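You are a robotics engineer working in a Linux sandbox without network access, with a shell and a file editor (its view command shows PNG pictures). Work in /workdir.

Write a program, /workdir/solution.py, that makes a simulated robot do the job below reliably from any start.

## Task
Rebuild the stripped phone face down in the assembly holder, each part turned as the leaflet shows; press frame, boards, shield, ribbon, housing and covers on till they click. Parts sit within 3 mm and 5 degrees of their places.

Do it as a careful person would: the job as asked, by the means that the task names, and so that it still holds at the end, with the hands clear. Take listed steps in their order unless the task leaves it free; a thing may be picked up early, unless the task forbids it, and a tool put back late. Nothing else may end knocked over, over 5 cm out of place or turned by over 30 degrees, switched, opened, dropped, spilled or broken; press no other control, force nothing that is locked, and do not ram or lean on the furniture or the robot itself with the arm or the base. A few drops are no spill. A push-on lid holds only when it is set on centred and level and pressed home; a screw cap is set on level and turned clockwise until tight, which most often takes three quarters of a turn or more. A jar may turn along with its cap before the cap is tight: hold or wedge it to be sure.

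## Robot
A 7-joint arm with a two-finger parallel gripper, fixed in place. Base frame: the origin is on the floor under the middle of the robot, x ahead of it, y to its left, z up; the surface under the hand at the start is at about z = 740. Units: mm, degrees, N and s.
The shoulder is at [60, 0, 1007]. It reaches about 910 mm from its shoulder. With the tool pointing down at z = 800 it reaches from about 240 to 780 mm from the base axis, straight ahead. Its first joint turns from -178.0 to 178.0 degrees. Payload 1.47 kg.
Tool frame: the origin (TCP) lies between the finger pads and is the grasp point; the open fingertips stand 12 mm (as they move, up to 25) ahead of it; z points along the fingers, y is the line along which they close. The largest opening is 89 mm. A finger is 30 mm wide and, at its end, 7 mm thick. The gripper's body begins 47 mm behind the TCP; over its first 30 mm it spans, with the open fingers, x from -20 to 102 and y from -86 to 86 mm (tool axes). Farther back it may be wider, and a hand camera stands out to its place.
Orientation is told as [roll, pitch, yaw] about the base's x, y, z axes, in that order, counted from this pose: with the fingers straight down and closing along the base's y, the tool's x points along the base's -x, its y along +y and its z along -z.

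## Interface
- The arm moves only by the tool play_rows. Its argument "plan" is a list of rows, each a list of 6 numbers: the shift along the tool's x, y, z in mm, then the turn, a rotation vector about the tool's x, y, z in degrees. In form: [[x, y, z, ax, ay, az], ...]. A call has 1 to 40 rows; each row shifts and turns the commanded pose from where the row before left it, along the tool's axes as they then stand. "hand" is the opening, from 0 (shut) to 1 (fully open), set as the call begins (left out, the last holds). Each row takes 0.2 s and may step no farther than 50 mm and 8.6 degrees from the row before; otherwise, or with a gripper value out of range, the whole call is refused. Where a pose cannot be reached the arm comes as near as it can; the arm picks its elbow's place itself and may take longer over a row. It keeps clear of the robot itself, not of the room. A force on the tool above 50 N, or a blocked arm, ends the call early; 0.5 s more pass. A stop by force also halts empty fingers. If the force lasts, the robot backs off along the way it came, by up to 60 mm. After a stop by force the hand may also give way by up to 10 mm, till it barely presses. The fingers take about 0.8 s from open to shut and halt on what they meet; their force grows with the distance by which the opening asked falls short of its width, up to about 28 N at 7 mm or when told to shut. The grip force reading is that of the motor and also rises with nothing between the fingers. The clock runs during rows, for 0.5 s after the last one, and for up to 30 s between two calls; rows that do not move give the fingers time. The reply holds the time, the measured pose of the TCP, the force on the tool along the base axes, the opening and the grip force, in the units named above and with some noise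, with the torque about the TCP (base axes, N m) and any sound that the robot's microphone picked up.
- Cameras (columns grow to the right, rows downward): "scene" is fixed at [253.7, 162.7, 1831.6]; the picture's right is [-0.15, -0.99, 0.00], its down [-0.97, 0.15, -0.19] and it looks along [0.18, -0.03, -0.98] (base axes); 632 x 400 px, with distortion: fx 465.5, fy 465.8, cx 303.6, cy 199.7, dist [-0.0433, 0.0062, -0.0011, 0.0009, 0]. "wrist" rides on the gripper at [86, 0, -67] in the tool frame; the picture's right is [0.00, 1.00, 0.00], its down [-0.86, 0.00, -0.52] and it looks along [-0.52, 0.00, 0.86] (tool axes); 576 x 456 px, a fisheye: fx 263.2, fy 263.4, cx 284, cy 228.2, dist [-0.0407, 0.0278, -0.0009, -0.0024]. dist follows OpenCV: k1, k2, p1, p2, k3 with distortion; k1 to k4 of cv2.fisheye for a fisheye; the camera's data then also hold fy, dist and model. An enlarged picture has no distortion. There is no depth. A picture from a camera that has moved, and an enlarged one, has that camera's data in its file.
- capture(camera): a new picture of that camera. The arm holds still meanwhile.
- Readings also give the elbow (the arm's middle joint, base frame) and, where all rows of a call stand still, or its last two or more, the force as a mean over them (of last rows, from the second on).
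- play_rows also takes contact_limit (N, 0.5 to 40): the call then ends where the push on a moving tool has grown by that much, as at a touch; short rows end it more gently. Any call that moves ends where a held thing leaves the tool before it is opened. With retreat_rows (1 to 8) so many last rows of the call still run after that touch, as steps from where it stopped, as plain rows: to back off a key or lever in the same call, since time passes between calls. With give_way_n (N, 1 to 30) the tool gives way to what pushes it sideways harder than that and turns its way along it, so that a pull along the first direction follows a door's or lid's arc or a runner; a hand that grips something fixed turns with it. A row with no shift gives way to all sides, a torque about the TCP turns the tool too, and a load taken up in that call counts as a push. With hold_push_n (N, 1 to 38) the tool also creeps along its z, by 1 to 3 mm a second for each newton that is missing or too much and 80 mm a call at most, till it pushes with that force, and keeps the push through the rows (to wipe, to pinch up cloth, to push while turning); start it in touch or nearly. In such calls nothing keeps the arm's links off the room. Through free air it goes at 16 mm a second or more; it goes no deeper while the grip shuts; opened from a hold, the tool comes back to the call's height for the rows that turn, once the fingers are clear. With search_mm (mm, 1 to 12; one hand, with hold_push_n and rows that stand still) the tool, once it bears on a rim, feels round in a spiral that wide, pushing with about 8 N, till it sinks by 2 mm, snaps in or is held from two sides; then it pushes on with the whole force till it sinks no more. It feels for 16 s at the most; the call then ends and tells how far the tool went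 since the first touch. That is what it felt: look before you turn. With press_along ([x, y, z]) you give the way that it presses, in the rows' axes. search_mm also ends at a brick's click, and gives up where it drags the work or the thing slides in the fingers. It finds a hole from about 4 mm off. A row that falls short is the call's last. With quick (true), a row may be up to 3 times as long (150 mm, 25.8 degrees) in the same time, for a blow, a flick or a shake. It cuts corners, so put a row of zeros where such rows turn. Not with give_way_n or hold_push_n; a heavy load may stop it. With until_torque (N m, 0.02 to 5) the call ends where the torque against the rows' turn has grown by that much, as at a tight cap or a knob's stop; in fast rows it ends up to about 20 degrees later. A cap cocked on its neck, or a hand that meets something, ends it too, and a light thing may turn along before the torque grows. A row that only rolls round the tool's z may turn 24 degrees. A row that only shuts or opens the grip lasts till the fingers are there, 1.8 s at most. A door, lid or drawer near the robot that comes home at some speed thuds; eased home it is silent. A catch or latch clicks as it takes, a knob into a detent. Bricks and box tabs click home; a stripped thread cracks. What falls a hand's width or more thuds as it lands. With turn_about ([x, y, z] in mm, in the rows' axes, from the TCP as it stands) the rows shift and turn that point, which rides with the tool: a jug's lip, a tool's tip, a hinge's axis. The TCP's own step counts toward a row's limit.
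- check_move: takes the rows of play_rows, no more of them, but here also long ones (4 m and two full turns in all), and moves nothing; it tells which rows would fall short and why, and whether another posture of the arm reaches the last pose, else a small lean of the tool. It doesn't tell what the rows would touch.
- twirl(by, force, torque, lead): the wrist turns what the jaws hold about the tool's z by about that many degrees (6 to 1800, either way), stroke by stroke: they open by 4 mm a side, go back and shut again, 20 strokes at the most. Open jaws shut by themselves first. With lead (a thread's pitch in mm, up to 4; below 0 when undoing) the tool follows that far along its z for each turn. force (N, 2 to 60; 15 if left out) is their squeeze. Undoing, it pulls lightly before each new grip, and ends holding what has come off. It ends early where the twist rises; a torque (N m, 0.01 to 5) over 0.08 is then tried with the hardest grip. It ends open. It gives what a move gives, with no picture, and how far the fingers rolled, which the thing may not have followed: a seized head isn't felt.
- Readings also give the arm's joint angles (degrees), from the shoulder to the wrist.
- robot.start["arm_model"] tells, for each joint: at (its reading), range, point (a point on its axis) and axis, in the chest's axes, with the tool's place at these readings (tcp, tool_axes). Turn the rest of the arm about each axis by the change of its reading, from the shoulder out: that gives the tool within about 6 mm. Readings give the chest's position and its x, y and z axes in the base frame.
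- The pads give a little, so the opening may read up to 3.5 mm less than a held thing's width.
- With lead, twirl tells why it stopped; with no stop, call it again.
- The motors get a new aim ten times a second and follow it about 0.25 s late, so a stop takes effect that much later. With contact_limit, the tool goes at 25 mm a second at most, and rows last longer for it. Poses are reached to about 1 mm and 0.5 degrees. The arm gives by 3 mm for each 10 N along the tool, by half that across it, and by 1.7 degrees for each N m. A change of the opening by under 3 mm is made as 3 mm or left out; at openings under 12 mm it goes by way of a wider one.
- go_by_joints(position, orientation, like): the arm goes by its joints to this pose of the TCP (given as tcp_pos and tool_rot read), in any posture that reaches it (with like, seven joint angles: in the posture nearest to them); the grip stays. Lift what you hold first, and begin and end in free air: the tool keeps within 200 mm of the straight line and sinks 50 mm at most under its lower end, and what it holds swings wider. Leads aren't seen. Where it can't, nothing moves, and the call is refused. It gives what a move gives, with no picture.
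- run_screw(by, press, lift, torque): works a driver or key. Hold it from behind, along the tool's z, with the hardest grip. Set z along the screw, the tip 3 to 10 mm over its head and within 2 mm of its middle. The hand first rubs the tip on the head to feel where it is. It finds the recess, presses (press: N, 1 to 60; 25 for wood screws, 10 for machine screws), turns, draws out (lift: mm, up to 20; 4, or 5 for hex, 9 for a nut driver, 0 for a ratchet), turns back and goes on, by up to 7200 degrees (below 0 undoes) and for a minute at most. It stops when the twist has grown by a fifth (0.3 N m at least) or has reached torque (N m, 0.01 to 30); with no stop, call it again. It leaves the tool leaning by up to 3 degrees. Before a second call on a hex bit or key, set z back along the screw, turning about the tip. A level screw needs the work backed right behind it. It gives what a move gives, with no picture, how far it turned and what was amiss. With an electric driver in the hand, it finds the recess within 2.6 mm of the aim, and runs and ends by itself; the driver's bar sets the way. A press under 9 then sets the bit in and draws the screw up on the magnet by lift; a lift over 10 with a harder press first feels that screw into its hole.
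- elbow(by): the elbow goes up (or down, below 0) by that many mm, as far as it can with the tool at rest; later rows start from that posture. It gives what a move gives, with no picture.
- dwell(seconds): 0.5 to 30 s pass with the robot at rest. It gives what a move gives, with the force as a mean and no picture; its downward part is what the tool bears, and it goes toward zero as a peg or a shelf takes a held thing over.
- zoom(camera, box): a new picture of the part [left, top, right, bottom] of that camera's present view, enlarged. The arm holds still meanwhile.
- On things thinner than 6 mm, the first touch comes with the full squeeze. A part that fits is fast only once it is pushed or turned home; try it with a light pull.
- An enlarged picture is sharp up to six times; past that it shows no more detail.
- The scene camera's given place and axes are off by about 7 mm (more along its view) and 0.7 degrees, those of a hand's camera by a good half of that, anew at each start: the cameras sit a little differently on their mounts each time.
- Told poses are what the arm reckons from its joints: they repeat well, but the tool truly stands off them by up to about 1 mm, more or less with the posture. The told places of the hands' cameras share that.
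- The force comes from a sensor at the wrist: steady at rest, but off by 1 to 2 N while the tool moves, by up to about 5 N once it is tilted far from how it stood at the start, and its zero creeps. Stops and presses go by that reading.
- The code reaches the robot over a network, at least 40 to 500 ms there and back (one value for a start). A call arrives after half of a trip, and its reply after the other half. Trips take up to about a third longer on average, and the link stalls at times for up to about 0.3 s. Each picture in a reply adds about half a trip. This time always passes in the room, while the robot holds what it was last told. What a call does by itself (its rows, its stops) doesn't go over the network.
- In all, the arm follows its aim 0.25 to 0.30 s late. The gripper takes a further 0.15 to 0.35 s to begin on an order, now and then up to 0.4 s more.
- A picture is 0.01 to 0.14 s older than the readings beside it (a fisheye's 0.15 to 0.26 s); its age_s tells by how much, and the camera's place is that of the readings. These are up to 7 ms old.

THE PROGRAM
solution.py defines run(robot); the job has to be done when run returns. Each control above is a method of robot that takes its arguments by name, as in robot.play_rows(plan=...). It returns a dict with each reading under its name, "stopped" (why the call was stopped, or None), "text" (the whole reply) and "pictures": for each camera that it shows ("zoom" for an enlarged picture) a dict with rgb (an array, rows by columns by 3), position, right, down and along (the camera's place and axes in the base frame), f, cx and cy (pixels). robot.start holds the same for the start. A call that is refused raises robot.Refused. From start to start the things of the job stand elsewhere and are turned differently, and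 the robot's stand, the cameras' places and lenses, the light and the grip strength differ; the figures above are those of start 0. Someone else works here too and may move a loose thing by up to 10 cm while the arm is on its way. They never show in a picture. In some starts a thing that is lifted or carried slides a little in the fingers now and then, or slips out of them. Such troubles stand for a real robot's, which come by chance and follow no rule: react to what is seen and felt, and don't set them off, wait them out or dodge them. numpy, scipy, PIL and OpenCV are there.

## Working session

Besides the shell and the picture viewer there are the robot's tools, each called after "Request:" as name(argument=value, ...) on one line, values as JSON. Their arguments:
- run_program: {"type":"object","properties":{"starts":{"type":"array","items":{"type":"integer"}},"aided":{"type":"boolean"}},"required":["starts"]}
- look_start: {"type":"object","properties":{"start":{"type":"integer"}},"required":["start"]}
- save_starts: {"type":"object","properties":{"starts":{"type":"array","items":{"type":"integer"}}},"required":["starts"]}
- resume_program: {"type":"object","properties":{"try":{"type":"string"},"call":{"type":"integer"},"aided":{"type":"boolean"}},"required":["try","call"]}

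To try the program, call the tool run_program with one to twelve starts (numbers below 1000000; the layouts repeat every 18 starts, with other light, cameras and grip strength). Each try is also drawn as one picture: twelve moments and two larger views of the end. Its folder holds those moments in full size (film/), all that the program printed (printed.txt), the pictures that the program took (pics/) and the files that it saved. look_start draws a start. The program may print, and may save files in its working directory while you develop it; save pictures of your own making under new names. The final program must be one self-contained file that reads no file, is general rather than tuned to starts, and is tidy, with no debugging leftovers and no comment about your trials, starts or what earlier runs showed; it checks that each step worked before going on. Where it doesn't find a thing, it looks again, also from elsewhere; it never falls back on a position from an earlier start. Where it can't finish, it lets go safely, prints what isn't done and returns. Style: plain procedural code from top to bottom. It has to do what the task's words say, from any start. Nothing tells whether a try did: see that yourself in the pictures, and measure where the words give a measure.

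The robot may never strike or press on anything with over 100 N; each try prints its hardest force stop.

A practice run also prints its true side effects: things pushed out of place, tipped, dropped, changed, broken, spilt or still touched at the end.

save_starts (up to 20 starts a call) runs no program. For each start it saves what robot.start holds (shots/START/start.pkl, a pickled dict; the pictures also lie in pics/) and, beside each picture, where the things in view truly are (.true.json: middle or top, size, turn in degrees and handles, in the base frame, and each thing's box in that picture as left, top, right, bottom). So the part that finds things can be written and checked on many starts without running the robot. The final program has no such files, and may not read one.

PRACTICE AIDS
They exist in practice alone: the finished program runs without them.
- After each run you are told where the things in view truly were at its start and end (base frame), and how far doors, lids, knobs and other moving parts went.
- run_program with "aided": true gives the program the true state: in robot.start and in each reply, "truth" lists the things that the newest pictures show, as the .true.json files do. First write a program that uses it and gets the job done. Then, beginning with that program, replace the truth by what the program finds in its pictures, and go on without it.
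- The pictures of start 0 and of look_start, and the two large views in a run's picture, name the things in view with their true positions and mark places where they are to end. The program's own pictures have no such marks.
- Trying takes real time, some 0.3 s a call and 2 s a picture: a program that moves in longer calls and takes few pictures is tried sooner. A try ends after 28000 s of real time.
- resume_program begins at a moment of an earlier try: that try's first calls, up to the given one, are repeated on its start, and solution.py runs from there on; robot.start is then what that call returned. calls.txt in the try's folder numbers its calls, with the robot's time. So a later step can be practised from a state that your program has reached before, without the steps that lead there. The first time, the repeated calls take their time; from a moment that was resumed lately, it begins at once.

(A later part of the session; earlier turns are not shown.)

```bash
cd /workdir; ls; ls work runs; cat work/geo.py; cat work/base.py; cat work/arm.py
```

```text
pics
runs
shots
solution.py
start0
work
runs:
002_start0
003_start0
004_start0
005_start0
006_start0
006_start1
007_start0
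008_start0

work:
arm.py
ba.py
base.py
ds.py
fitgeo.py
g1.py
g2.py
g2.txt
g3.py
g3.txt
geo.py
leaf.png
leafA.png
leafB.png
leafC.png
m1.png
m2.png
m3.png
m4.png
m5.png
matches.pkl
runs
scenes0.png
scenes1.png
scenes2.png
t.png
t2.png
work
import numpy as np, cv2
def project(pic, P):
    P=np.asarray(P,float)
    d=P-pic['position']
    x=d@pic['right'];y=d@pic['down'];z=d@pic['along']
    fy=pic.get('fy',pic['f'])
    m=pic.get('model')
    if m=='fisheye':
        r=np.hypot(x,y);th=np.arctan2(r,z);k=pic['dist']
        t2=th*th
        td=th*(1+t2*(k[0]+t2*(k[1]+t2*(k[2]+t2*k[3]))))
        s=td/np.maximum(r,1e-9)
        return np.stack([pic['cx']+pic['f']*x*s,pic['cy']+fy*y*s],-1)
    z=np.maximum(z,1e-6)
    x=x/z;y=y/z
    if m=='radial':
        k1,k2,p1,p2,k3=pic['dist'];r2=x*x+y*y
        g=1+r2*(k1+r2*(k2+r2*k3))
        x,y=x*g+2*p1*x*y+p2*(r2+2*x*x),y*g+p1*(r2+2*y*y)+2*p2*x*y
    return np.stack([pic['cx']+pic['f']*x,pic['cy']+fy*y],-1)
def warp(pic,o,ex,ey,w,h,s):
    u=(np.arange(int(w*s))+.5)/s-w/2;v=(np.arange(int(h*s))+.5)/s-h/2
    P=np.asarray(o,float)+u[None,:,None]*np.asarray(ex,float)+v[:,None,None]*np.asarray(ey,float)
    uv=project(pic,P).astype(np.float32)
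    im=cv2.remap(pic['rgb'],uv[...,0],uv[...,1],cv2.INTER_CUBIC)
    H,W=pic['rgb'].shape[:2]
    m=np.minimum(np.minimum(uv[...,0],W-1-uv[...,0]),np.minimum(uv[...,1],H-1-uv[...,1]))
    return im,m
def ray(pic,uv):
    uv=np.asarray(uv,float)
    x=(uv[...,0]-pic['cx'])/pic['f'];y=(uv[...,1]-pic['cy'])/pic.get('fy',pic['f'])
    m=pic.get('model');z=np.ones_like(x)
    if m=='fisheye':
        td=np.hypot(x,y);th=td.copy();k=pic['dist']
        for _ in range(8):
            t2=th*th;th=td/(1+t2*(k[0]+t2*(k[1]+t2*(k[2]+t2*k[3]))))
        s=np.sin(th)/np.maximum(td,1e-9);x=x*s;y=y*s;z=np.cos(th)
    elif m=='radial':
        k1,k2,p1,p2,k3=pic['dist'];x0,y0=x,y
        for _ in range(8):
            r2=x*x+y*y;g=1+r2*(k1+r2*(k2+r2*k3))
            x,y=(x0-2*p1*x*y-p2*(r2+2*x*x))/g,(y0-p1*(r2+2*y*y)-2*p2*x*y)/g
    d=x[...,None]*pic['right']+y[...,None]*pic['down']+z[...,None]*pic['along']
    return d/np.linalg.norm(d,axis=-1,keepdims=True)
def onplane(pic,uv,z):
    d=ray(pic,uv);return pic['position']+d*((z-pic['position'][2])/d[...,2])[...,None]
import pickle, time
import numpy as np, cv2
from scipy.spatial.transform import Rotation as Rot
R0 = np.diag([-1.0, 1.0, -1.0])
def rot_of(rpy): return Rot.from_euler('xyz', rpy, degrees=True).as_matrix() @ R0
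def rpy_of(R): return Rot.from_matrix(R @ R0).as_euler('xyz', degrees=True)
S = {}
def rows_to(p0, Ra, p1, Rb, step=45.0, turn=8.0):
    rv = Rot.from_matrix(Ra.T @ Rb).as_rotvec()
    n = int(max(1, np.ceil(np.linalg.norm(p1-p0)/step), np.ceil(np.degrees(np.linalg.norm(rv))/turn)))
    rows = []
    R = Ra.copy()
    for i in range(n):
        rows.append(list(R.T @ (p1-p0)/n) + list(np.degrees(rv)/n))
        R = R @ Rot.from_rotvec(rv/n).as_matrix()
    return [[float(x) for x in r] for r in rows]
def goto(robot, p, rpy, step=45.0, **kw):
    p = np.array(p, float); R = rot_of(rpy)
    rows = rows_to(S['p'], S['R'], p, R, step)
    for i in range(0, len(rows), 40):
        r = robot.play_rows(plan=rows[i:i+40], **kw)
    S['p'], S['R'] = p, R
    print('goto', p, rpy, '->', r['tcp_pos'], r['tool_rot'], r['stopped'], r['joint angles'], list(r.get('pictures', {})))
    return r
def init(robot):
    S['p'] = np.array(robot.start['tcp_pos']); S['R'] = rot_of(robot.start['tool_rot'])
import numpy as np, cv2
def project(pic, P):
    P=np.asarray(P,float)
    d=P-pic['position']
    x=d@pic['right'];y=d@pic['down'];z=d@pic['along']
    fy=pic.get('fy',pic['f'])
    m=pic.get('model')
    if m=='fisheye':
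        r=np.hypot(x,y);th=np.arctan2(r,z);k=pic['dist']
        t2=th*th
        td=th*(1+t2*(k[0]+t2*(k[1]+t2*(k[2]+t2*k[3]))))
        s=td/np.maximum(r,1e-9)
        return np.stack([pic['cx']+pic['f']*x*s,pic['cy']+fy*y*s],-1)
    z=np.maximum(z,1e-6)
    x=x/z;y=y/z
    if m=='radial':
        k1,k2,p1,p2,k3=pic['dist'];r2=x*x+y*y
        g=1+r2*(k1+r2*(k2+r2*k3))
        x,y=x*g+2*p1*x*y+p2*(r2+2*x*x),y*g+p1*(r2+2*y*y)+2*p2*x*y
    return np.stack([pic['cx']+pic['f']*x,pic['cy']+fy*y],-1)
def warp(pic,o,ex,ey,w,h,s):
    u=(np.arange(int(w*s))+.5)/s-w/2;v=(np.arange(int(h*s))+.5)/s-h/2
    P=np.asarray(o,float)+u[None,:,None]*np.asarray(ex,float)+v[:,None,None]*np.asarray(ey,float)
    uv=project(pic,P).astype(np.float32)
    im=cv2.remap(pic['rgb'],uv[...,0],uv[...,1],cv2.INTER_CUBIC)
    H,W=pic['rgb'].shape[:2]
    m=np.minimum(np.minimum(uv[...,0],W-1-uv[...,0]),np.minimum(uv[...,1],H-1-uv[...,1]))
    return im,m
def ray(pic,uv):
    uv=np.asarray(uv,float)
    x=(uv[...,0]-pic['cx'])/pic['f'];y=(uv[...,1]-pic['cy'])/pic.get('fy',pic['f'])
    m=pic.get('model');z=np.ones_like(x)
    if m=='fisheye':
        td=np.hypot(x,y);th=td.copy();k=pic['dist']
        for _ in range(8):
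            t2=th*th;th=td/(1+t2*(k[0]+t2*(k[1]+t2*(k[2]+t2*k[3]))))
        s=np.sin(th)/np.maximum(td,1e-9);x=x*s;y=y*s;z=np.cos(th)
    elif m=='radial':
        k1,k2,p1,p2,k3=pic['dist'];x0,y0=x,y
        for _ in range(8):
            r2=x*x+y*y;g=1+r2*(k1+r2*(k2+r2*k3))
            x,y=(x0-2*p1*x*y-p2*(r2+2*x*x))/g,(y0-p1*(r2+2*y*y)-2*p2*x*y)/g
    d=x[...,None]*pic['right']+y[...,None]*pic['down']+z[...,None]*pic['along']
    return d/np.linalg.norm(d,axis=-1,keepdims=True)
def onplane(pic,uv,z):
    d=ray(pic,uv);return pic['position']+d*((z-pic['position'][2])/d[...,2])[...,None]
CAMP=np.array([86.,0,-67])
def zoom_at(robot, wr, P, half):
    pts=np.array([[dx,dy,0] for dx in(-half,0,half) for dy in (-half,0,half)])+P
    uv=project(wr,pts); a=uv.min(0); b=uv.max(0)
    a=np.maximum(a,0); b=np.minimum(b,[575,455])
    r=robot.zoom(camera='wrist',box=[int(a[0]),int(a[1]),int(b[0]),int(b[1])])
    return r
def cam_to(robot, C, rpy):
    R=rot_of(rpy)
    return goto(robot, np.array(C,float)-R@CAMP, rpy)
import numpy as np, pickle
from scipy.spatial.transform import Rotation as Rot
R0 = np.diag([-1.0, 1.0, -1.0])
def rot_of(rpy): return Rot.from_euler('xyz', rpy, degrees=True).as_matrix() @ R0
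def make(start):
    m=start['arm_model']
    return dict(at=np.array(m['at']),rng=np.array(m['range']),pt=np.array(m['point'])+start['chest position'],ax=np.array(m['axis'])/np.linalg.norm(m['axis'],axis=1)[:,None],tcp=np.array(m['tcp'])+start['chest position'],R=np.array(m['tool_axes']).T)
def fk(A,q):
    R=np.eye(3);t=np.zeros(3);pts=[];axs=[]
    for i in range(7):
        pts.append(R@A['pt'][i]+t);axs.append(R@A['ax'][i])
        Q=Rot.from_rotvec(A['ax'][i]*np.radians(q[i]-A['at'][i])).as_matrix()
        t=t+R@(A['pt'][i]-Q@A['pt'][i]);R=R@Q
    p=R@A['tcp']+t;pts=np.array(pts);axs=np.array(axs)
    J=np.vstack([np.cross(axs,p-pts).T,axs.T])
    return p,R@A['R'],J,pts
def ik(A,p,R,q0,it=100):
    q=np.array(q0,float)
    for _ in range(it):
        pp,RR,J,_=fk(A,q)
        e=np.r_[p-pp,300*Rot.from_matrix(R@RR.T).as_rotvec()]
        if np.linalg.norm(e)<0.01:break
        J=J*np.r_[1,1,1,300,300,300][:,None]
        dq=np.degrees(J.T@np.linalg.solve(J@J.T+100*np.eye(6),e));dq*=min(1,10/abs(dq).max())
        q=np.clip(q+dq,A['rng'][:,0],A['rng'][:,1])
    return q,np.linalg.norm(e)
```

```bash
cd /workdir; cat work/ds.py; cat work/fitgeo.py; cat solution.py | tail -50; cat shots/0/pics/*scene*.true.json | head -60
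```

```text
import sys;sys.path.insert(0,'work')
from geo import *
import pickle
from scipy.spatial.transform import Rotation as Rot
np.set_printoptions(precision=3,suppress=True,linewidth=200)
L=pickle.load(open('runs/007_start0/looks.pkl','rb'))
X0=np.array([0.893,8.295,-22.859,-0.258,-0.241,-0.401]);X0[:3]-=14.25*np.array([0,.5189,-.8549])
def fix(p,x=X0):
    R=np.stack([p['right'],p['down'],p['along']],1)
    U,_,V=np.linalg.svd(R);R=U@V
    q=dict(p);q['position']=p['position']+R@x[:3];R=R@Rot.from_rotvec(np.radians(x[3:6])).as_matrix()
    q['right'],q['down'],q['along']=R.T
    return q
D={k:[fix(p) for p in v] for k,v in L.items()}
def ortho(ps,o,yaw,w,h,s):
    c,sn=np.cos(np.radians(yaw)),np.sin(np.radians(yaw))
    out=None
    for p in ps:
        im,m=warp(p,o,[c,sn,0],[sn,-c,0],w,h,s)
        if 'dist' in p: m=np.minimum(m,.5)
        if out is None: out=np.zeros_like(im);best=np.zeros(m.shape)
        k=m>best;out[k]=im[k];best[k]=m[k]
    return out
def grid(im,w,h,s,step=10):
    im=im.copy()
    for x in np.arange(-100,101,step):
        u=int((x+w/2)*s);v=int((h/2-x)*s)
        if 0<=u<im.shape[1]: cv2.line(im,(u,0),(u,12),(255,0,255),1);cv2.putText(im,str(x),(u+2,22),0,.4,(255,0,255))
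        if 0<=v<im.shape[0]: cv2.line(im,(0,v),(12,v),(255,0,255),1);cv2.putText(im,str(x),(14,v+4),0,.4,(255,0,255))
    return im
def save(n,im): cv2.imwrite(n,im[...,::-1])
import sys;sys.path.insert(0,'work')
from ds import *
from scipy.optimize import least_squares
def outline(sh,counts=None,step=0.8):
    cx,cy,w,h,r,z=sh[:6]
    if counts is None: counts=(int(max(w-2*r,0)/step),int(max(h-2*r,0)/step),int(np.pi/2*r/step+.5) if (r>.7 or w<=2*r+.01) else 0)
    nw,nh,nc=counts
    P=[];N=[]
    a,b=w/2-r,h/2-r
    for k in range(4):
        ang=k*np.pi/2;n=np.array([np.cos(ang),np.sin(ang)]);t=np.array([-n[1],n[0]])
        m,half,off=(nh,b,w/2) if k%2==0 else (nw,a,h/2)
        for u in (np.arange(m)+.5)/max(m,1)*2-1: P.append(n*off+t*u*half*(1 if r>.7 else .9));N.append(n)
        c=np.array([a,b])*np.sign(n+t)
        for u in (np.arange(nc)+.5)/max(nc,1):
            d=np.array([np.cos(ang+u*np.pi/2),np.sin(ang+u*np.pi/2)]);P.append(c+r*d);N.append(d)
    P=np.array(P)+[cx,cy];N=np.array(N)
    return np.c_[P,np.full(len(P),z)],np.c_[N,np.zeros(len(N))],counts
def measure(p,P,N,reach):
    uv=project(p,P);T=np.cross([0,0,1.],N)
    t=project(p,P+.1*T)-uv;t/=np.linalg.norm(t,axis=1)[:,None];n=np.c_[t[:,1],-t[:,0]]
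    sc=((project(p,P+.1*N)-uv)*n).sum(1)/.1;n*=np.sign(sc)[:,None];sc=abs(sc)
    K=int(np.ceil(reach*np.median(sc)*2))+4;o=np.arange(-K,K+1)*.5
    g=uv[:,None,None]+n[:,None,None]*o[None,:,None,None]+t[:,None,None]*np.array([-1.5,0,1.5])[None,None,:,None]
    g=g.reshape(len(P),-1,2).astype(np.float32)
    v=cv2.remap(p['rgb'].astype(np.float32),g[...,0],g[...,1],cv2.INTER_LINEAR).reshape(len(P),-1,3,3).mean(2)
    d=np.linalg.norm(v[:,4:]+v[:,3:-1]-v[:,1:-3]-v[:,:-4],axis=2)/2;o=o[2:-2]
    pk=(d[:,1:-1]>=d[:,:-2])&(d[:,1:-1]>=d[:,2:])
    w=d[:,1:-1]*pk*np.exp(-.5*(o[1:-1]/(reach*sc[:,None]*.6))**2)
    i=w.argmax(1)+1;j=np.arange(len(P));a,b,c=d[j,i-1],d[j,i],d[j,i+1]
    off=o[i]+.25*(a-c)/np.minimum(a-2*b+c,-1e-6)
    H,W=p['rgb'].shape[:2]
    ok=(uv>4).all(1)&(uv<[W-5,H-5]).all(1)&(w.max(1)>0)&(abs(off)<reach*sc*1.2)&(b>10)
    return uv+n*off[:,None],n,sc,ok,b
def pose(v): return Rot.from_euler('xyz',[v[4],v[5],v[3]],degrees=True).as_matrix(),np.array(v[:3])
def fit(name,views,p0,shapes,fixed=(),step=.8,first=1.5,show=True,zoomsel=slice(1,None)):
    """shapes: list of (label,cx,cy,w,h,r,z,kind); the first one's centre and z are fixed"""
    S=np.array([s[1:7] for s in shapes],float);S0=S.copy();kinds=[s[7] if len(s)>7 else '' for s in shapes]
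    cnt=[outline(s,step=step)[2] for s in S]
    circ=[abs(s[2]-2*s[4])<1e-6 and abs(s[3]-s[2])<1e-6 for s in S]
    V=np.tile(np.r_[p0,0,0],(len(views),1)).astype(float)
    def pts(S):
        S=S.copy()
        for i,c in enumerate(circ):
            if c: S[i,3]=S[i,2];S[i,4]=S[i,2]/2
        for i,k in enumerate(kinds):
            if k in('foot','floor'): S[i,:5]=S[i-1,:5]
        o=[outline(s,c) for s,c in zip(S,cnt)]
        return np.vstack([a[0] for a in o]),np.vstack([a[1] for a in o]),np.concatenate([[i]*len(a[0]) for i,a in enumerate(o)]),S
    for it,reach in enumerate([first,first,first*.6,.7,.6,.45,.35,.3]):
        P,N,idx,S=pts(S);obs=[]
        for k,ps in enumerate(views):
            R,t=pose(V[k]);W=P@R.T+t;Nw=N@R.T
            for p in ps[zoomsel]:
                m,n,sc,ok,b=measure(p,W,Nw,reach)
                to=p['position']-W;face=(to*Nw).sum(1)/to[:,2];kk=np.array(kinds)[idx]
                ok&=np.where(kk=='foot',face>.3,np.where(kk=='floor',face<-.3,True))
                if it<3: ok&=(kk!='foot')&(kk!='floor')
                obs.append((k,p,m[ok],n[ok],sc[ok],np.nonzero(ok)[0]))
        free=it>=3
        def res(x,raw=False):
            Vv=x[:V.size].reshape(V.shape);Sx=x[V.size:].reshape(S.shape) if free else S
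            Px=pts(Sx)[0] if free else P;out=[]
            for k,p,m,n,sc,i in obs:
                R,t=pose(Vv[k]);out.append(((project(p,Px[i]@R.T+t)-m)*n).sum(1)/sc)
            if raw: return out
            mu=Vv.mean(0)
            pri=[((Vv-mu)*[.3,.3,.3,2,2,2]).ravel()*.3,mu[4:]*1,[(mu[2]-p0[2])*(.02 if free else 1)]]
            if free:
                w=np.full(S.shape,.03);w[0,[0,1,5]]=100
                for f in fixed: w[f]=100
                pri.append(((Sx-S0)*w).ravel())
            e=np.concatenate(out);c=reach/4
            return np.concatenate([np.sign(e)*c*np.sqrt(np.log1p((e/c)**2))]+pri)
        r=least_squares(res,np.r_[V.ravel(),S.ravel()] if free else V.ravel(),max_nfev=6)
        V=r.x[:V.size].reshape(V.shape)
        if free: S=r.x[V.size:].reshape(S.shape)
    S=pts(S)[3];e=np.concatenate(res(r.x,True));ii=np.concatenate([idx[o[5]] for o in obs])
    print('==',name,V.mean(0).round(2),'spread',V.std(0).round(2))
    for i,s in enumerate(shapes):
        k=ii==i;print('  %-10s'%s[0],S[i].round(2),'n',k.sum(),'mad %.3f'%(np.median(abs(e[k])) if k.any() else -1))
    return V,S
def C(l,x,y,d,z,k=''): return (l,x,y,d,d,d/2,z,k)
def Vs(g): return [D[g,k] for k in range(4)]
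    elif m=='radial':
        k1,k2,p1,p2,k3=pic['dist'];x0,y0=x,y
        for _ in range(8):
            r2=x*x+y*y;g=1+r2*(k1+r2*(k2+r2*k3))
            x,y=(x0-2*p1*x*y-p2*(r2+2*x*x))/g,(y0-p1*(r2+2*y*y)-2*p2*x*y)/g
    d=x[...,None]*pic['right']+y[...,None]*pic['down']+z[...,None]*pic['along']
    return d/np.linalg.norm(d,axis=-1,keepdims=True)
def onplane(pic,uv,z):
    d=ray(pic,uv);return pic['position']+d*((z-pic['position'][2])/d[...,2])[...,None]
CAMP=np.array([86.,0,-67])
def zoom_at(robot, wr, P, half):
    pts=np.array([[dx,dy,0] for dx in(-half,0,half) for dy in (-half,0,half)])+P
    uv=project(wr,pts); a=uv.min(0); b=uv.max(0)
    a=np.maximum(a,0); b=np.minimum(b,[575,455])
    r=robot.zoom(camera='wrist',box=[int(a[0]),int(a[1]),int(b[0]),int(b[1])])
    return r
def cam_to(robot, C, rpy):
    R=rot_of(rpy)
    return goto(robot, np.array(C,float)-R@CAMP, rpy)
def mv(robot,p,rpy,tail=1,step=45.,**kw):
    p=np.array(p,float);R=rot_of(rpy)
    rows=rows_to(S['p'],S['R'],p,R,step)+[[0]*6]*tail
    r=robot.play_rows(plan=rows,**kw);S['p'],S['R']=p,R
    if np.linalg.norm(r['tcp_pos']-p)>3 or r['stopped']:
        S['p']=np.array(r['tcp_pos']);S['R']=rot_of(r['tool_rot'])
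    return r
def run(robot):
    init(robot)
    np.set_printoptions(suppress=True)
    r=robot.go_by_joints(position=[450,0,960],orientation=[0,0,180],like=[0,10,0,110,0,50,0])
    S['p']=np.array(r['tcp_pos']);S['R']=rot_of(r['tool_rot'])
    Y=[0,0,90];out=[]
    mv(robot,[497,75,810],Y)
    for op in (89,72,60,45,30,20,12,6,0):
        r=mv(robot,[497,75,787 if op<50 else 784],Y,hand=op/89,tail=6)
        f0=robot.dwell(seconds=.5)['ft_force'][2]
        r=mv(robot,[497,75,762],Y,step=1.5,tail=0,contact_limit=2)
        if op==89: print(r['text'])
        a=(r['tcp_pos'][2],r['ft_force'][2],r['t'])
        r=robot.dwell(seconds=.5);b=(r['tcp_pos'][2],r['ft_force'][2])
        r=robot.play_rows(plan=[[0,0,1.5,0,0,0],[0]*6,[0]*6,[0]*6]);c=(r['tcp_pos'][2],r['ft_force'][2])
        r=robot.play_rows(plan=[[0,0,1.5,0,0,0],[0]*6,[0]*6,[0]*6]);d=(r['tcp_pos'][2],r['ft_force'][2])
        print(op,r['opening'],r['finger_force'],'f0',f0,a,b,c,d,r['tool_rot'])
        S['p']=np.array(r['tcp_pos'])
        if op in (89,30,12,0):
            r=mv(robot,S['p']+[0,0,4],Y)
            wr=robot.capture(camera='wrist')['pictures']['wrist'];wr['tcp']=r['tcp_pos'];wr['rot']=r['tool_rot'];wr['op']=r['opening']
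            out.append([wr,robot.zoom(camera='wrist',box=[284-55-op,230,284+55+op,340])['pictures']['zoom']])
        mv(robot,[497,75,790],Y)
    pickle.dump(out,open('fing.pkl','wb'))
{"time_s": 0.0, "things": [{"name": "copper backed screen", "centre": [428.0, 358.0, 754.0], "size": [66.0, 142.0, 2.0], "yaw": -92.0, "tilt": 0, "foot_top_z": [753.0, 755.0], "box": [193, 198, 226, 260]}, {"name": "large camera module", "centre": [623.0, 205.0, 756.0], "size": [14.0, 14.0, 6.0], "yaw": -105.0, "tilt": 0, "foot_top_z": [753.0, 759.0], "box": [261, 136, 268, 143]}, {"name": "gold camera module", "centre": [611.0, 162.0, 756.0], "size": [11.0, 11.0, 6.0], "yaw": -105.0, "tilt": 0, "foot_top_z": [753.0, 759.0], "box": [280, 139, 286, 145]}, {"name": "blue selfie camera", "centre": [378.0, 92.0, 743.0], "size": [8.0, 8.0, 5.0], "yaw": 2.0, "tilt": 0, "foot_top_z": [740.0, 745.0]}, {"name": "red ear speaker", "centre": [571.0, 173.0, 755.0], "size": [16.0, 8.0, 5.0], "yaw": -105.0, "tilt": 0, "foot_top_z": [753.0, 758.0], "box": [277, 157, 284, 161]}, {"name": "round vibration motor", "centre": [542.0, 227.0, 755.0], "size": [9.0, 9.0, 5.0], "yaw": -105.0, "tilt": 0, "foot_top_z": [753.0, 758.0]}, {"name": "black loudspeaker", "centre": [502.0, 238.0, 756.0], "size": [17.0, 11.0, 5.0], "yaw": -105.0, "tilt": 0, "foot_top_z": [753.0, 758.0], "box": [253, 188, 261, 194]}, {"name": "yellow headphone jack", "centre": [530.0, 184.0, 756.0], "size": [7.0, 14.0, 5.0], "yaw": -105.0, "tilt": 0, "foot_top_z": [753.0, 758.0]}, {"name": "white pouch battery", "centre": [360.0, -98.0, 755.0], "size": [56.0, 66.0, 5.0], "yaw": -71.0, "tilt": 0, "foot_top_z": [753.0, 758.0], "box": [391, 212, 426, 248]}, {"name": "pocketed middle frame", "centre": [431.0, 458.0, 756.0], "size": [66.0, 142.0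, 6.0], "yaw": -92.0, "tilt": 0, "foot_top_z": [753.0, 759.0], "box": [151, 202, 183, 265]}, {"name": "large teal circuit board", "centre": [487.0, -35.0, 754.0], "size": [42.0, 27.0, 2.0], "yaw": -71.0, "tilt": 0, "foot_top_z": [753.0, 755.0], "box": [362, 172, 383, 190]}, {"name": "small teal port board", "centre": [440.0, -51.0, 755.0], "size": [30.0, 21.0, 4.0], "yaw": -71.0, "tilt": 0, "foot_top_z": [753.0, 757.0], "box": [376, 193, 390, 207]}, {"name": "silver shield can", "centre": [490.0, 195.0, 754.0], "size": [19.0, 16.0, 3.0], "yaw": -105.0, "tilt": 0, "foot_top_z": [753.0, 756.0], "box": [271, 189, 280, 197]}, {"name": "orange ribbon link", "centre": [481.0, -84.0, 753.0], "size": [10.0, 87.0, 2.0], "yaw": -71.0, "tilt": 0, "foot_top_z": [752.0, 754.0], "box": [382, 165, 404, 198]}, {"name": "black inner housing", "centre": [516.0, -210.0, 752.0], "size": [66.0, 142.0, 5.0], "yaw": -89.0, "tilt": 0, "foot_top_z": [749.0, 754.0], "box": [428, 159, 461, 190]}, {"name": "steel blue back plate", "centre": [517.0, -310.0, 754.0], "size": [66.0, 142.0, 1.0], "yaw": -89.0, "tilt": 0, "foot_top_z": [753.0, 754.0], "box": [476, 160, 503, 183]}]}
```

View /workdir/start0/pics/000_scene.png

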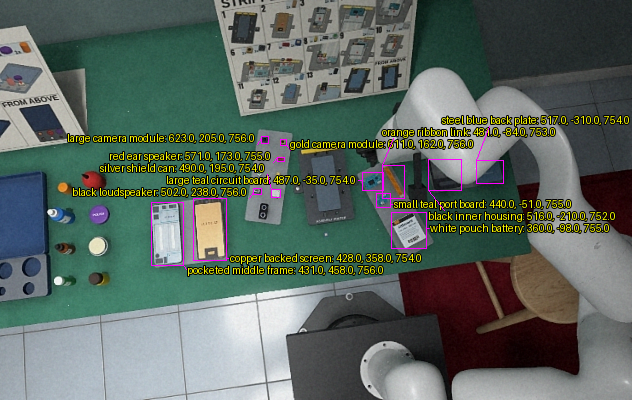

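View /workdir/work/leaf.png

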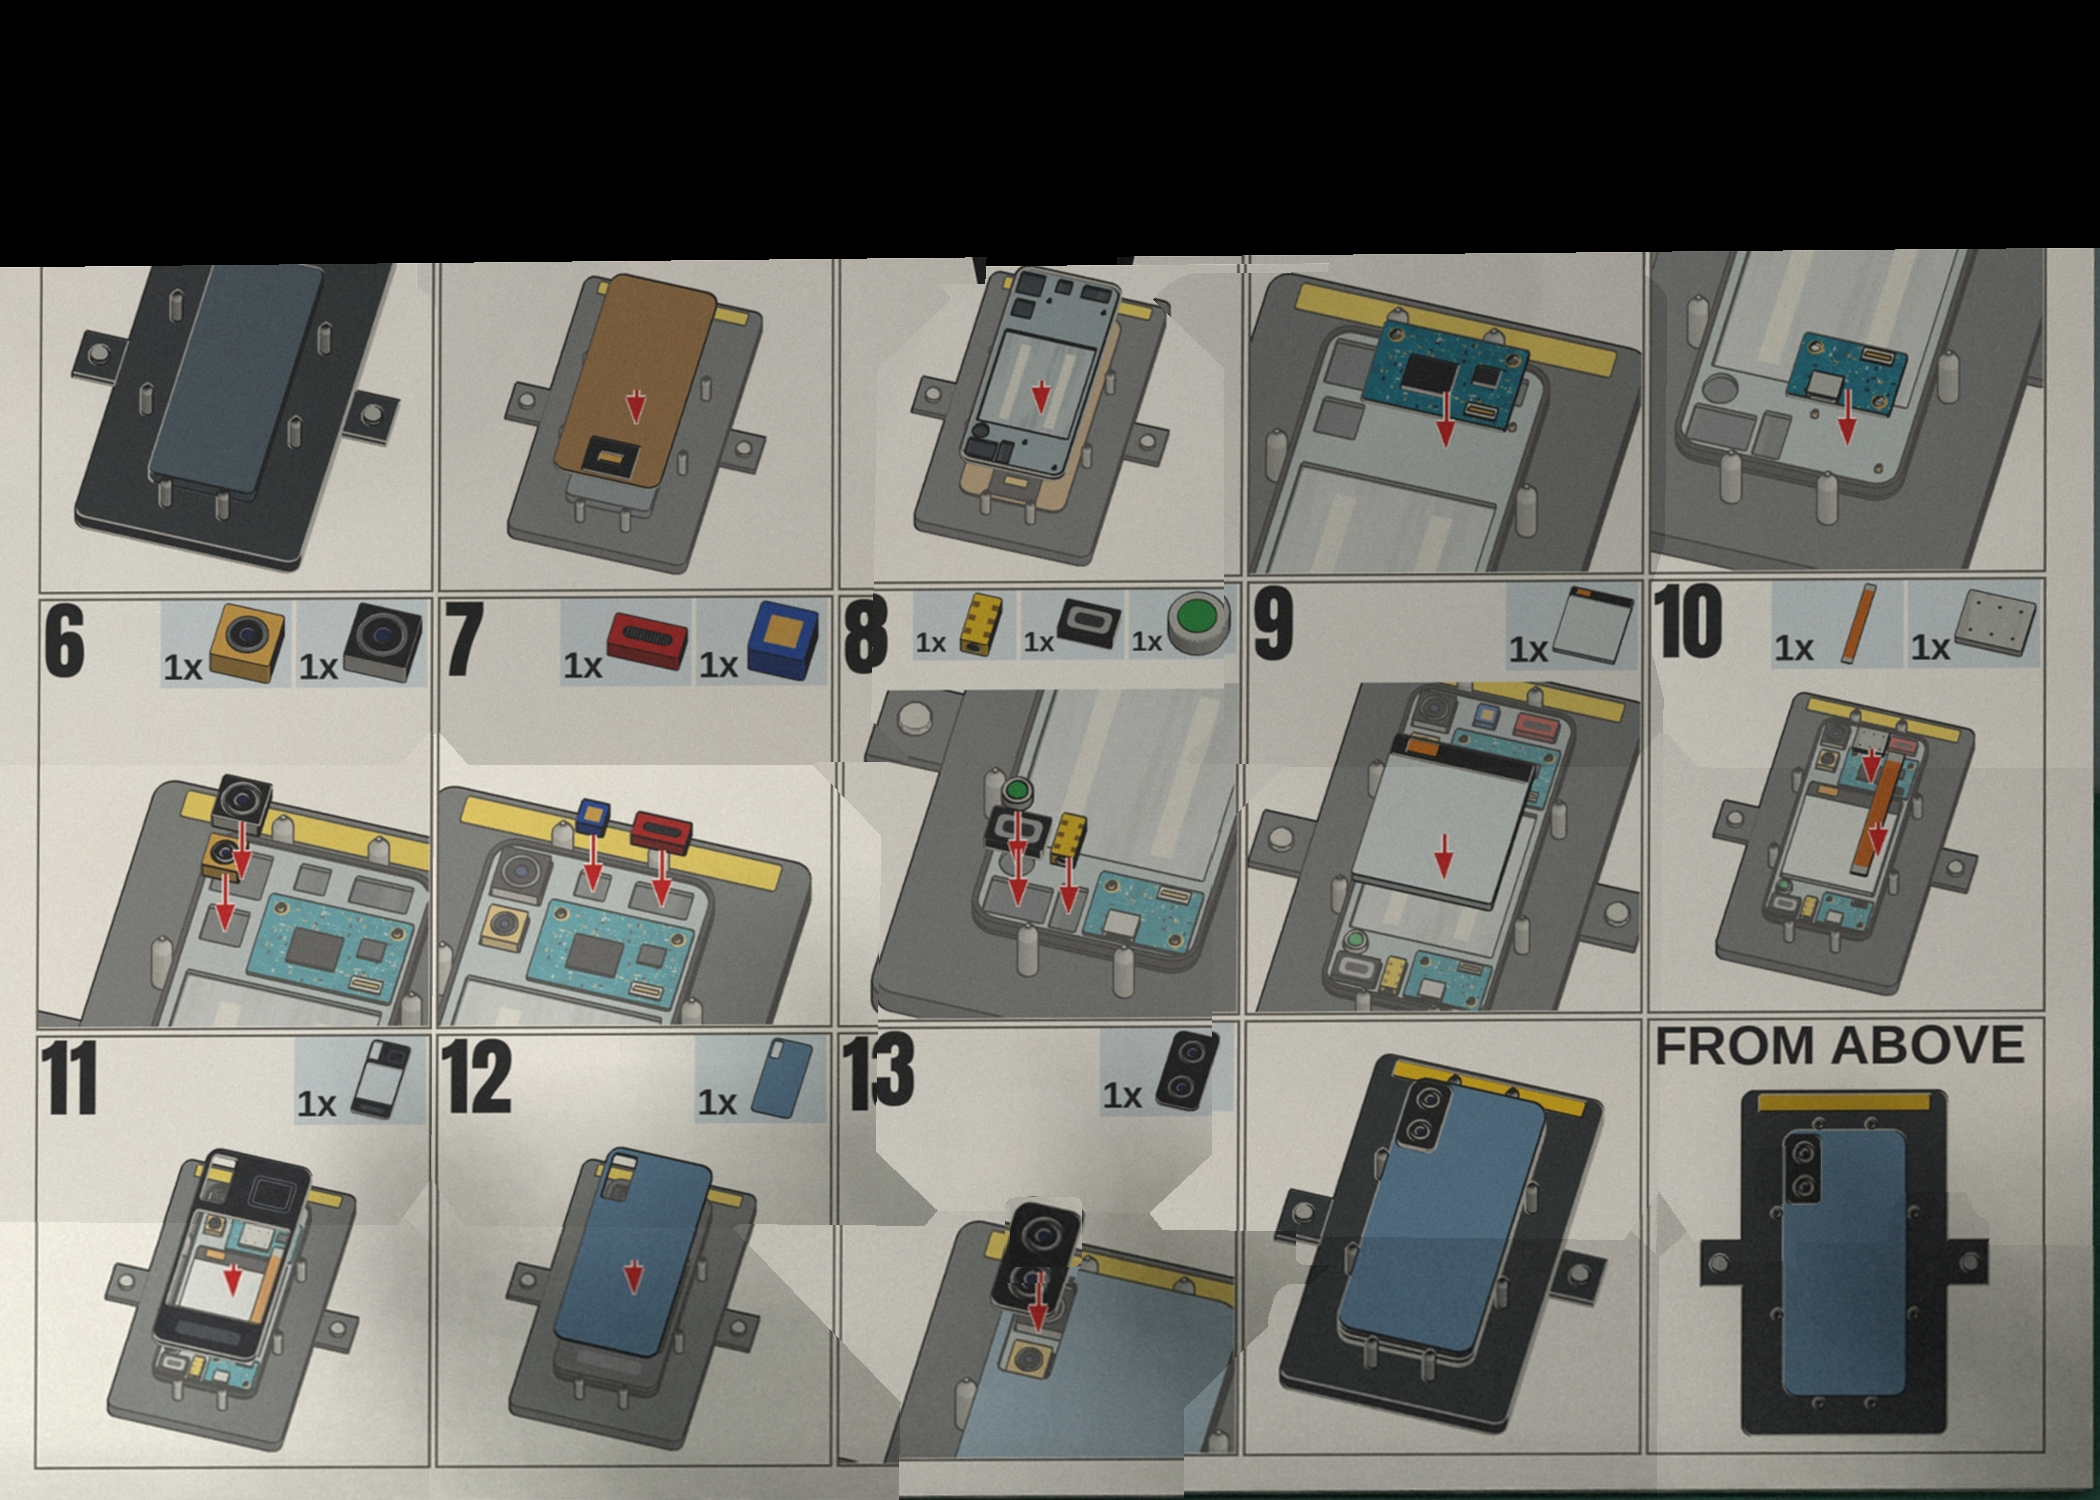

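```bash
cd /workdir; cat > work/lay.py <<'E'
import json,glob,numpy as np
for s in range(18):
    T={}
    for f in glob.glob(f'shots/{s}/pics/*.true.json'):
        for t in json.load(open(f))['things']: T[t['name']]=t
    def g(k):
        for n,t in T.items():
            if k in n: return '%4d %4d %4d'%(t['centre'][0],t['centre'][1],t['yaw'])+(' z%d'%t['centre'][2] if k=='selfie' else '')
        return '      -       '
    print('%2d'%s,'|'.join(g(k) for k in ['frame','screen','shield','holder','large teal','battery','housing','plate','selfie']))
names=set()
for f in glob.glob('shots/*/pics/*.true.json'):
    for t in json.load(open(f))['things']: names.add((t['name'],tuple(t['size'])))
for n in sorted(names): print(n)
E
python3 work/lay.py
python3 - <<'E'
import pickle,cv2,numpy as np
o=pickle.load(open('/workdir/runs/008_start0/fing.pkl','rb'))
rows=[]
for w,z in o:
    a=w['rgb'];b=z['rgb'];b=cv2.resize(b,(700,int(700*b.shape[0]/b.shape[1])))
    c=np.zeros((456,576+700,3),np.uint8);c[:,:576]=a;c[:min(456,b.shape[0]),576:]=b[:456]
    rows.append(c)
cv2.imwrite('/workdir/work/t.png',np.vstack(rows[:3])[...,::-1])
E
```

```text
 0  431  458  -92| 428  358  -92| 490  195 -105|      -       | 487  -35  -71| 360  -98  -71| 516 -210  -89| 517 -310  -89| 378   92    2 z743
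 1  537  361  -94| 530  261  -94| 325   94  -76|      -       | 513 -114  -77| 379 -163  -77| 467 -274  -96| 457 -373  -96| 376  -27  -85 z753
 2  470  460 -109| 439  365 -109| 334  193  -94|      -       | 502  -66  -86| 362  -93  -86| 392 -209  -82| 406 -308  -82|      -       
 3  137  594  -36| 218  535  -36| 265  385  -43|      -       | 520  336  -41| 441  218  -41| 544  154  -34| 627   98  -34| 198  563  -96 z757
 4  236  657  -29| 323  609  -29| 325  356  -31|      -       | 562  308  -47| 471  199  -47| 661  158  -70| 694   64  -70|      -       
 5  208  540  -48| 275  466  -48| 342  342  -46|      -       | 639  302  -36| 570  178  -36| 720  166  -36| 801  108  -36|      -       
 6  198  681  -46| 268  609  -46| 253  406  -56|      -       | 548  377  -27| 501  243  -27| 645  228  -49| 711  153  -49| 175  469   46 z743
 7  488  389 -100| 470  291 -100| 424  128  -83|      -       | 497 -106 -114| 361  -65 -114| 450 -250  -74| 477 -347  -74| 459  270   84 z757
 8  554  404  -90| 553  304  -90| 337  109  -63|      -       | 487  -84  -85| 348 -114  -85| 484 -261 -105| 458 -357 -105|      -       
 9   76  694  -67| 115  602  -67| 173  450  -44|      -       | 462  366  -48| 369  258  -48| 570  284  -41| 646  218  -41|      -       
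10   90  664  -35| 171  606  -35| 228  407  -46|      -       | 480  283  -67| 357  211  -67| 584  209  -41| 658  143  -41|      -       
11  572  429  -92| 569  329  -92| 447  180  -95|      -       | 568  -39  -94| 426  -46  -94| 370 -172  -86| 377 -272  -86|      -       
12  287  626  -10| 385  610  -10| 438  415  -43|      -       | 661  309  -51| 563  206  -51| 689  118  -65| 730   27  -65|      -       
13  107  636  -49| 173  560  -49| 240  409  -43|      -       | 509  288  -45| 422  176  -45| 543  120  -47| 611   47  -47| 395  457  152 z743
14  435  305 -113| 397  212 -113| 400   51  -94|      -       | 503 -191  -88| 363 -213  -88| 345 -316  -95| 337 -416  -95|      -       
15  192  511  -47| 260  438  -47| 420  413  -48|      -       | 663  320  -50| 567  215  -50| 634  112  -50| 698   35  -50|      -       
16  504  381 -121| 451  295 -121| 430  143  -92|      -       | 577  -99  -90| 436 -117  -90| 462 -244 -123| 408 -328 -123|      -       
17  426  367 -113| 387  275 -113| 357  114  -93|      -       | 466 -146  -95| 324 -151  -95| 390 -294  -89| 391 -394  -89| 315  -62 -157 z743
('black inner housing', (66.0, 142.0, 5.0))
('black loudspeaker', (17.0, 11.0, 5.0))
('blue selfie camera', (8.0, 8.0, 5.0))
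('circuit rest', (84.0, 226.0, 13.0))
('copper backed screen', (66.0, 142.0, 2.0))
('gold camera module', (11.0, 11.0, 6.0))
('large camera module', (14.0, 14.0, 6.0))
('large teal circuit board', (42.0, 27.0, 2.0))
('orange ribbon link', (10.0, 87.0, 2.0))
('pocketed middle frame', (66.0, 142.0, 6.0))
('red ear speaker', (16.0, 8.0, 5.0))
('round vibration motor', (9.0, 9.0, 5.0))
('silver shield can', (19.0, 16.0, 3.0))
('small parts rest', (84.0, 226.0, 13.0))
('small teal port board', (30.0, 21.0, 4.0))
('steel blue back plate', (66.0, 142.0, 1.0))
('twin lens cover', (19.0, 37.0, 3.0))
('white pouch battery', (56.0, 66.0, 5.0))
('yellow headphone jack', (7.0, 14.0, 5.0))
('yellow port brush', (28.0, 28.0, 60.0))
```

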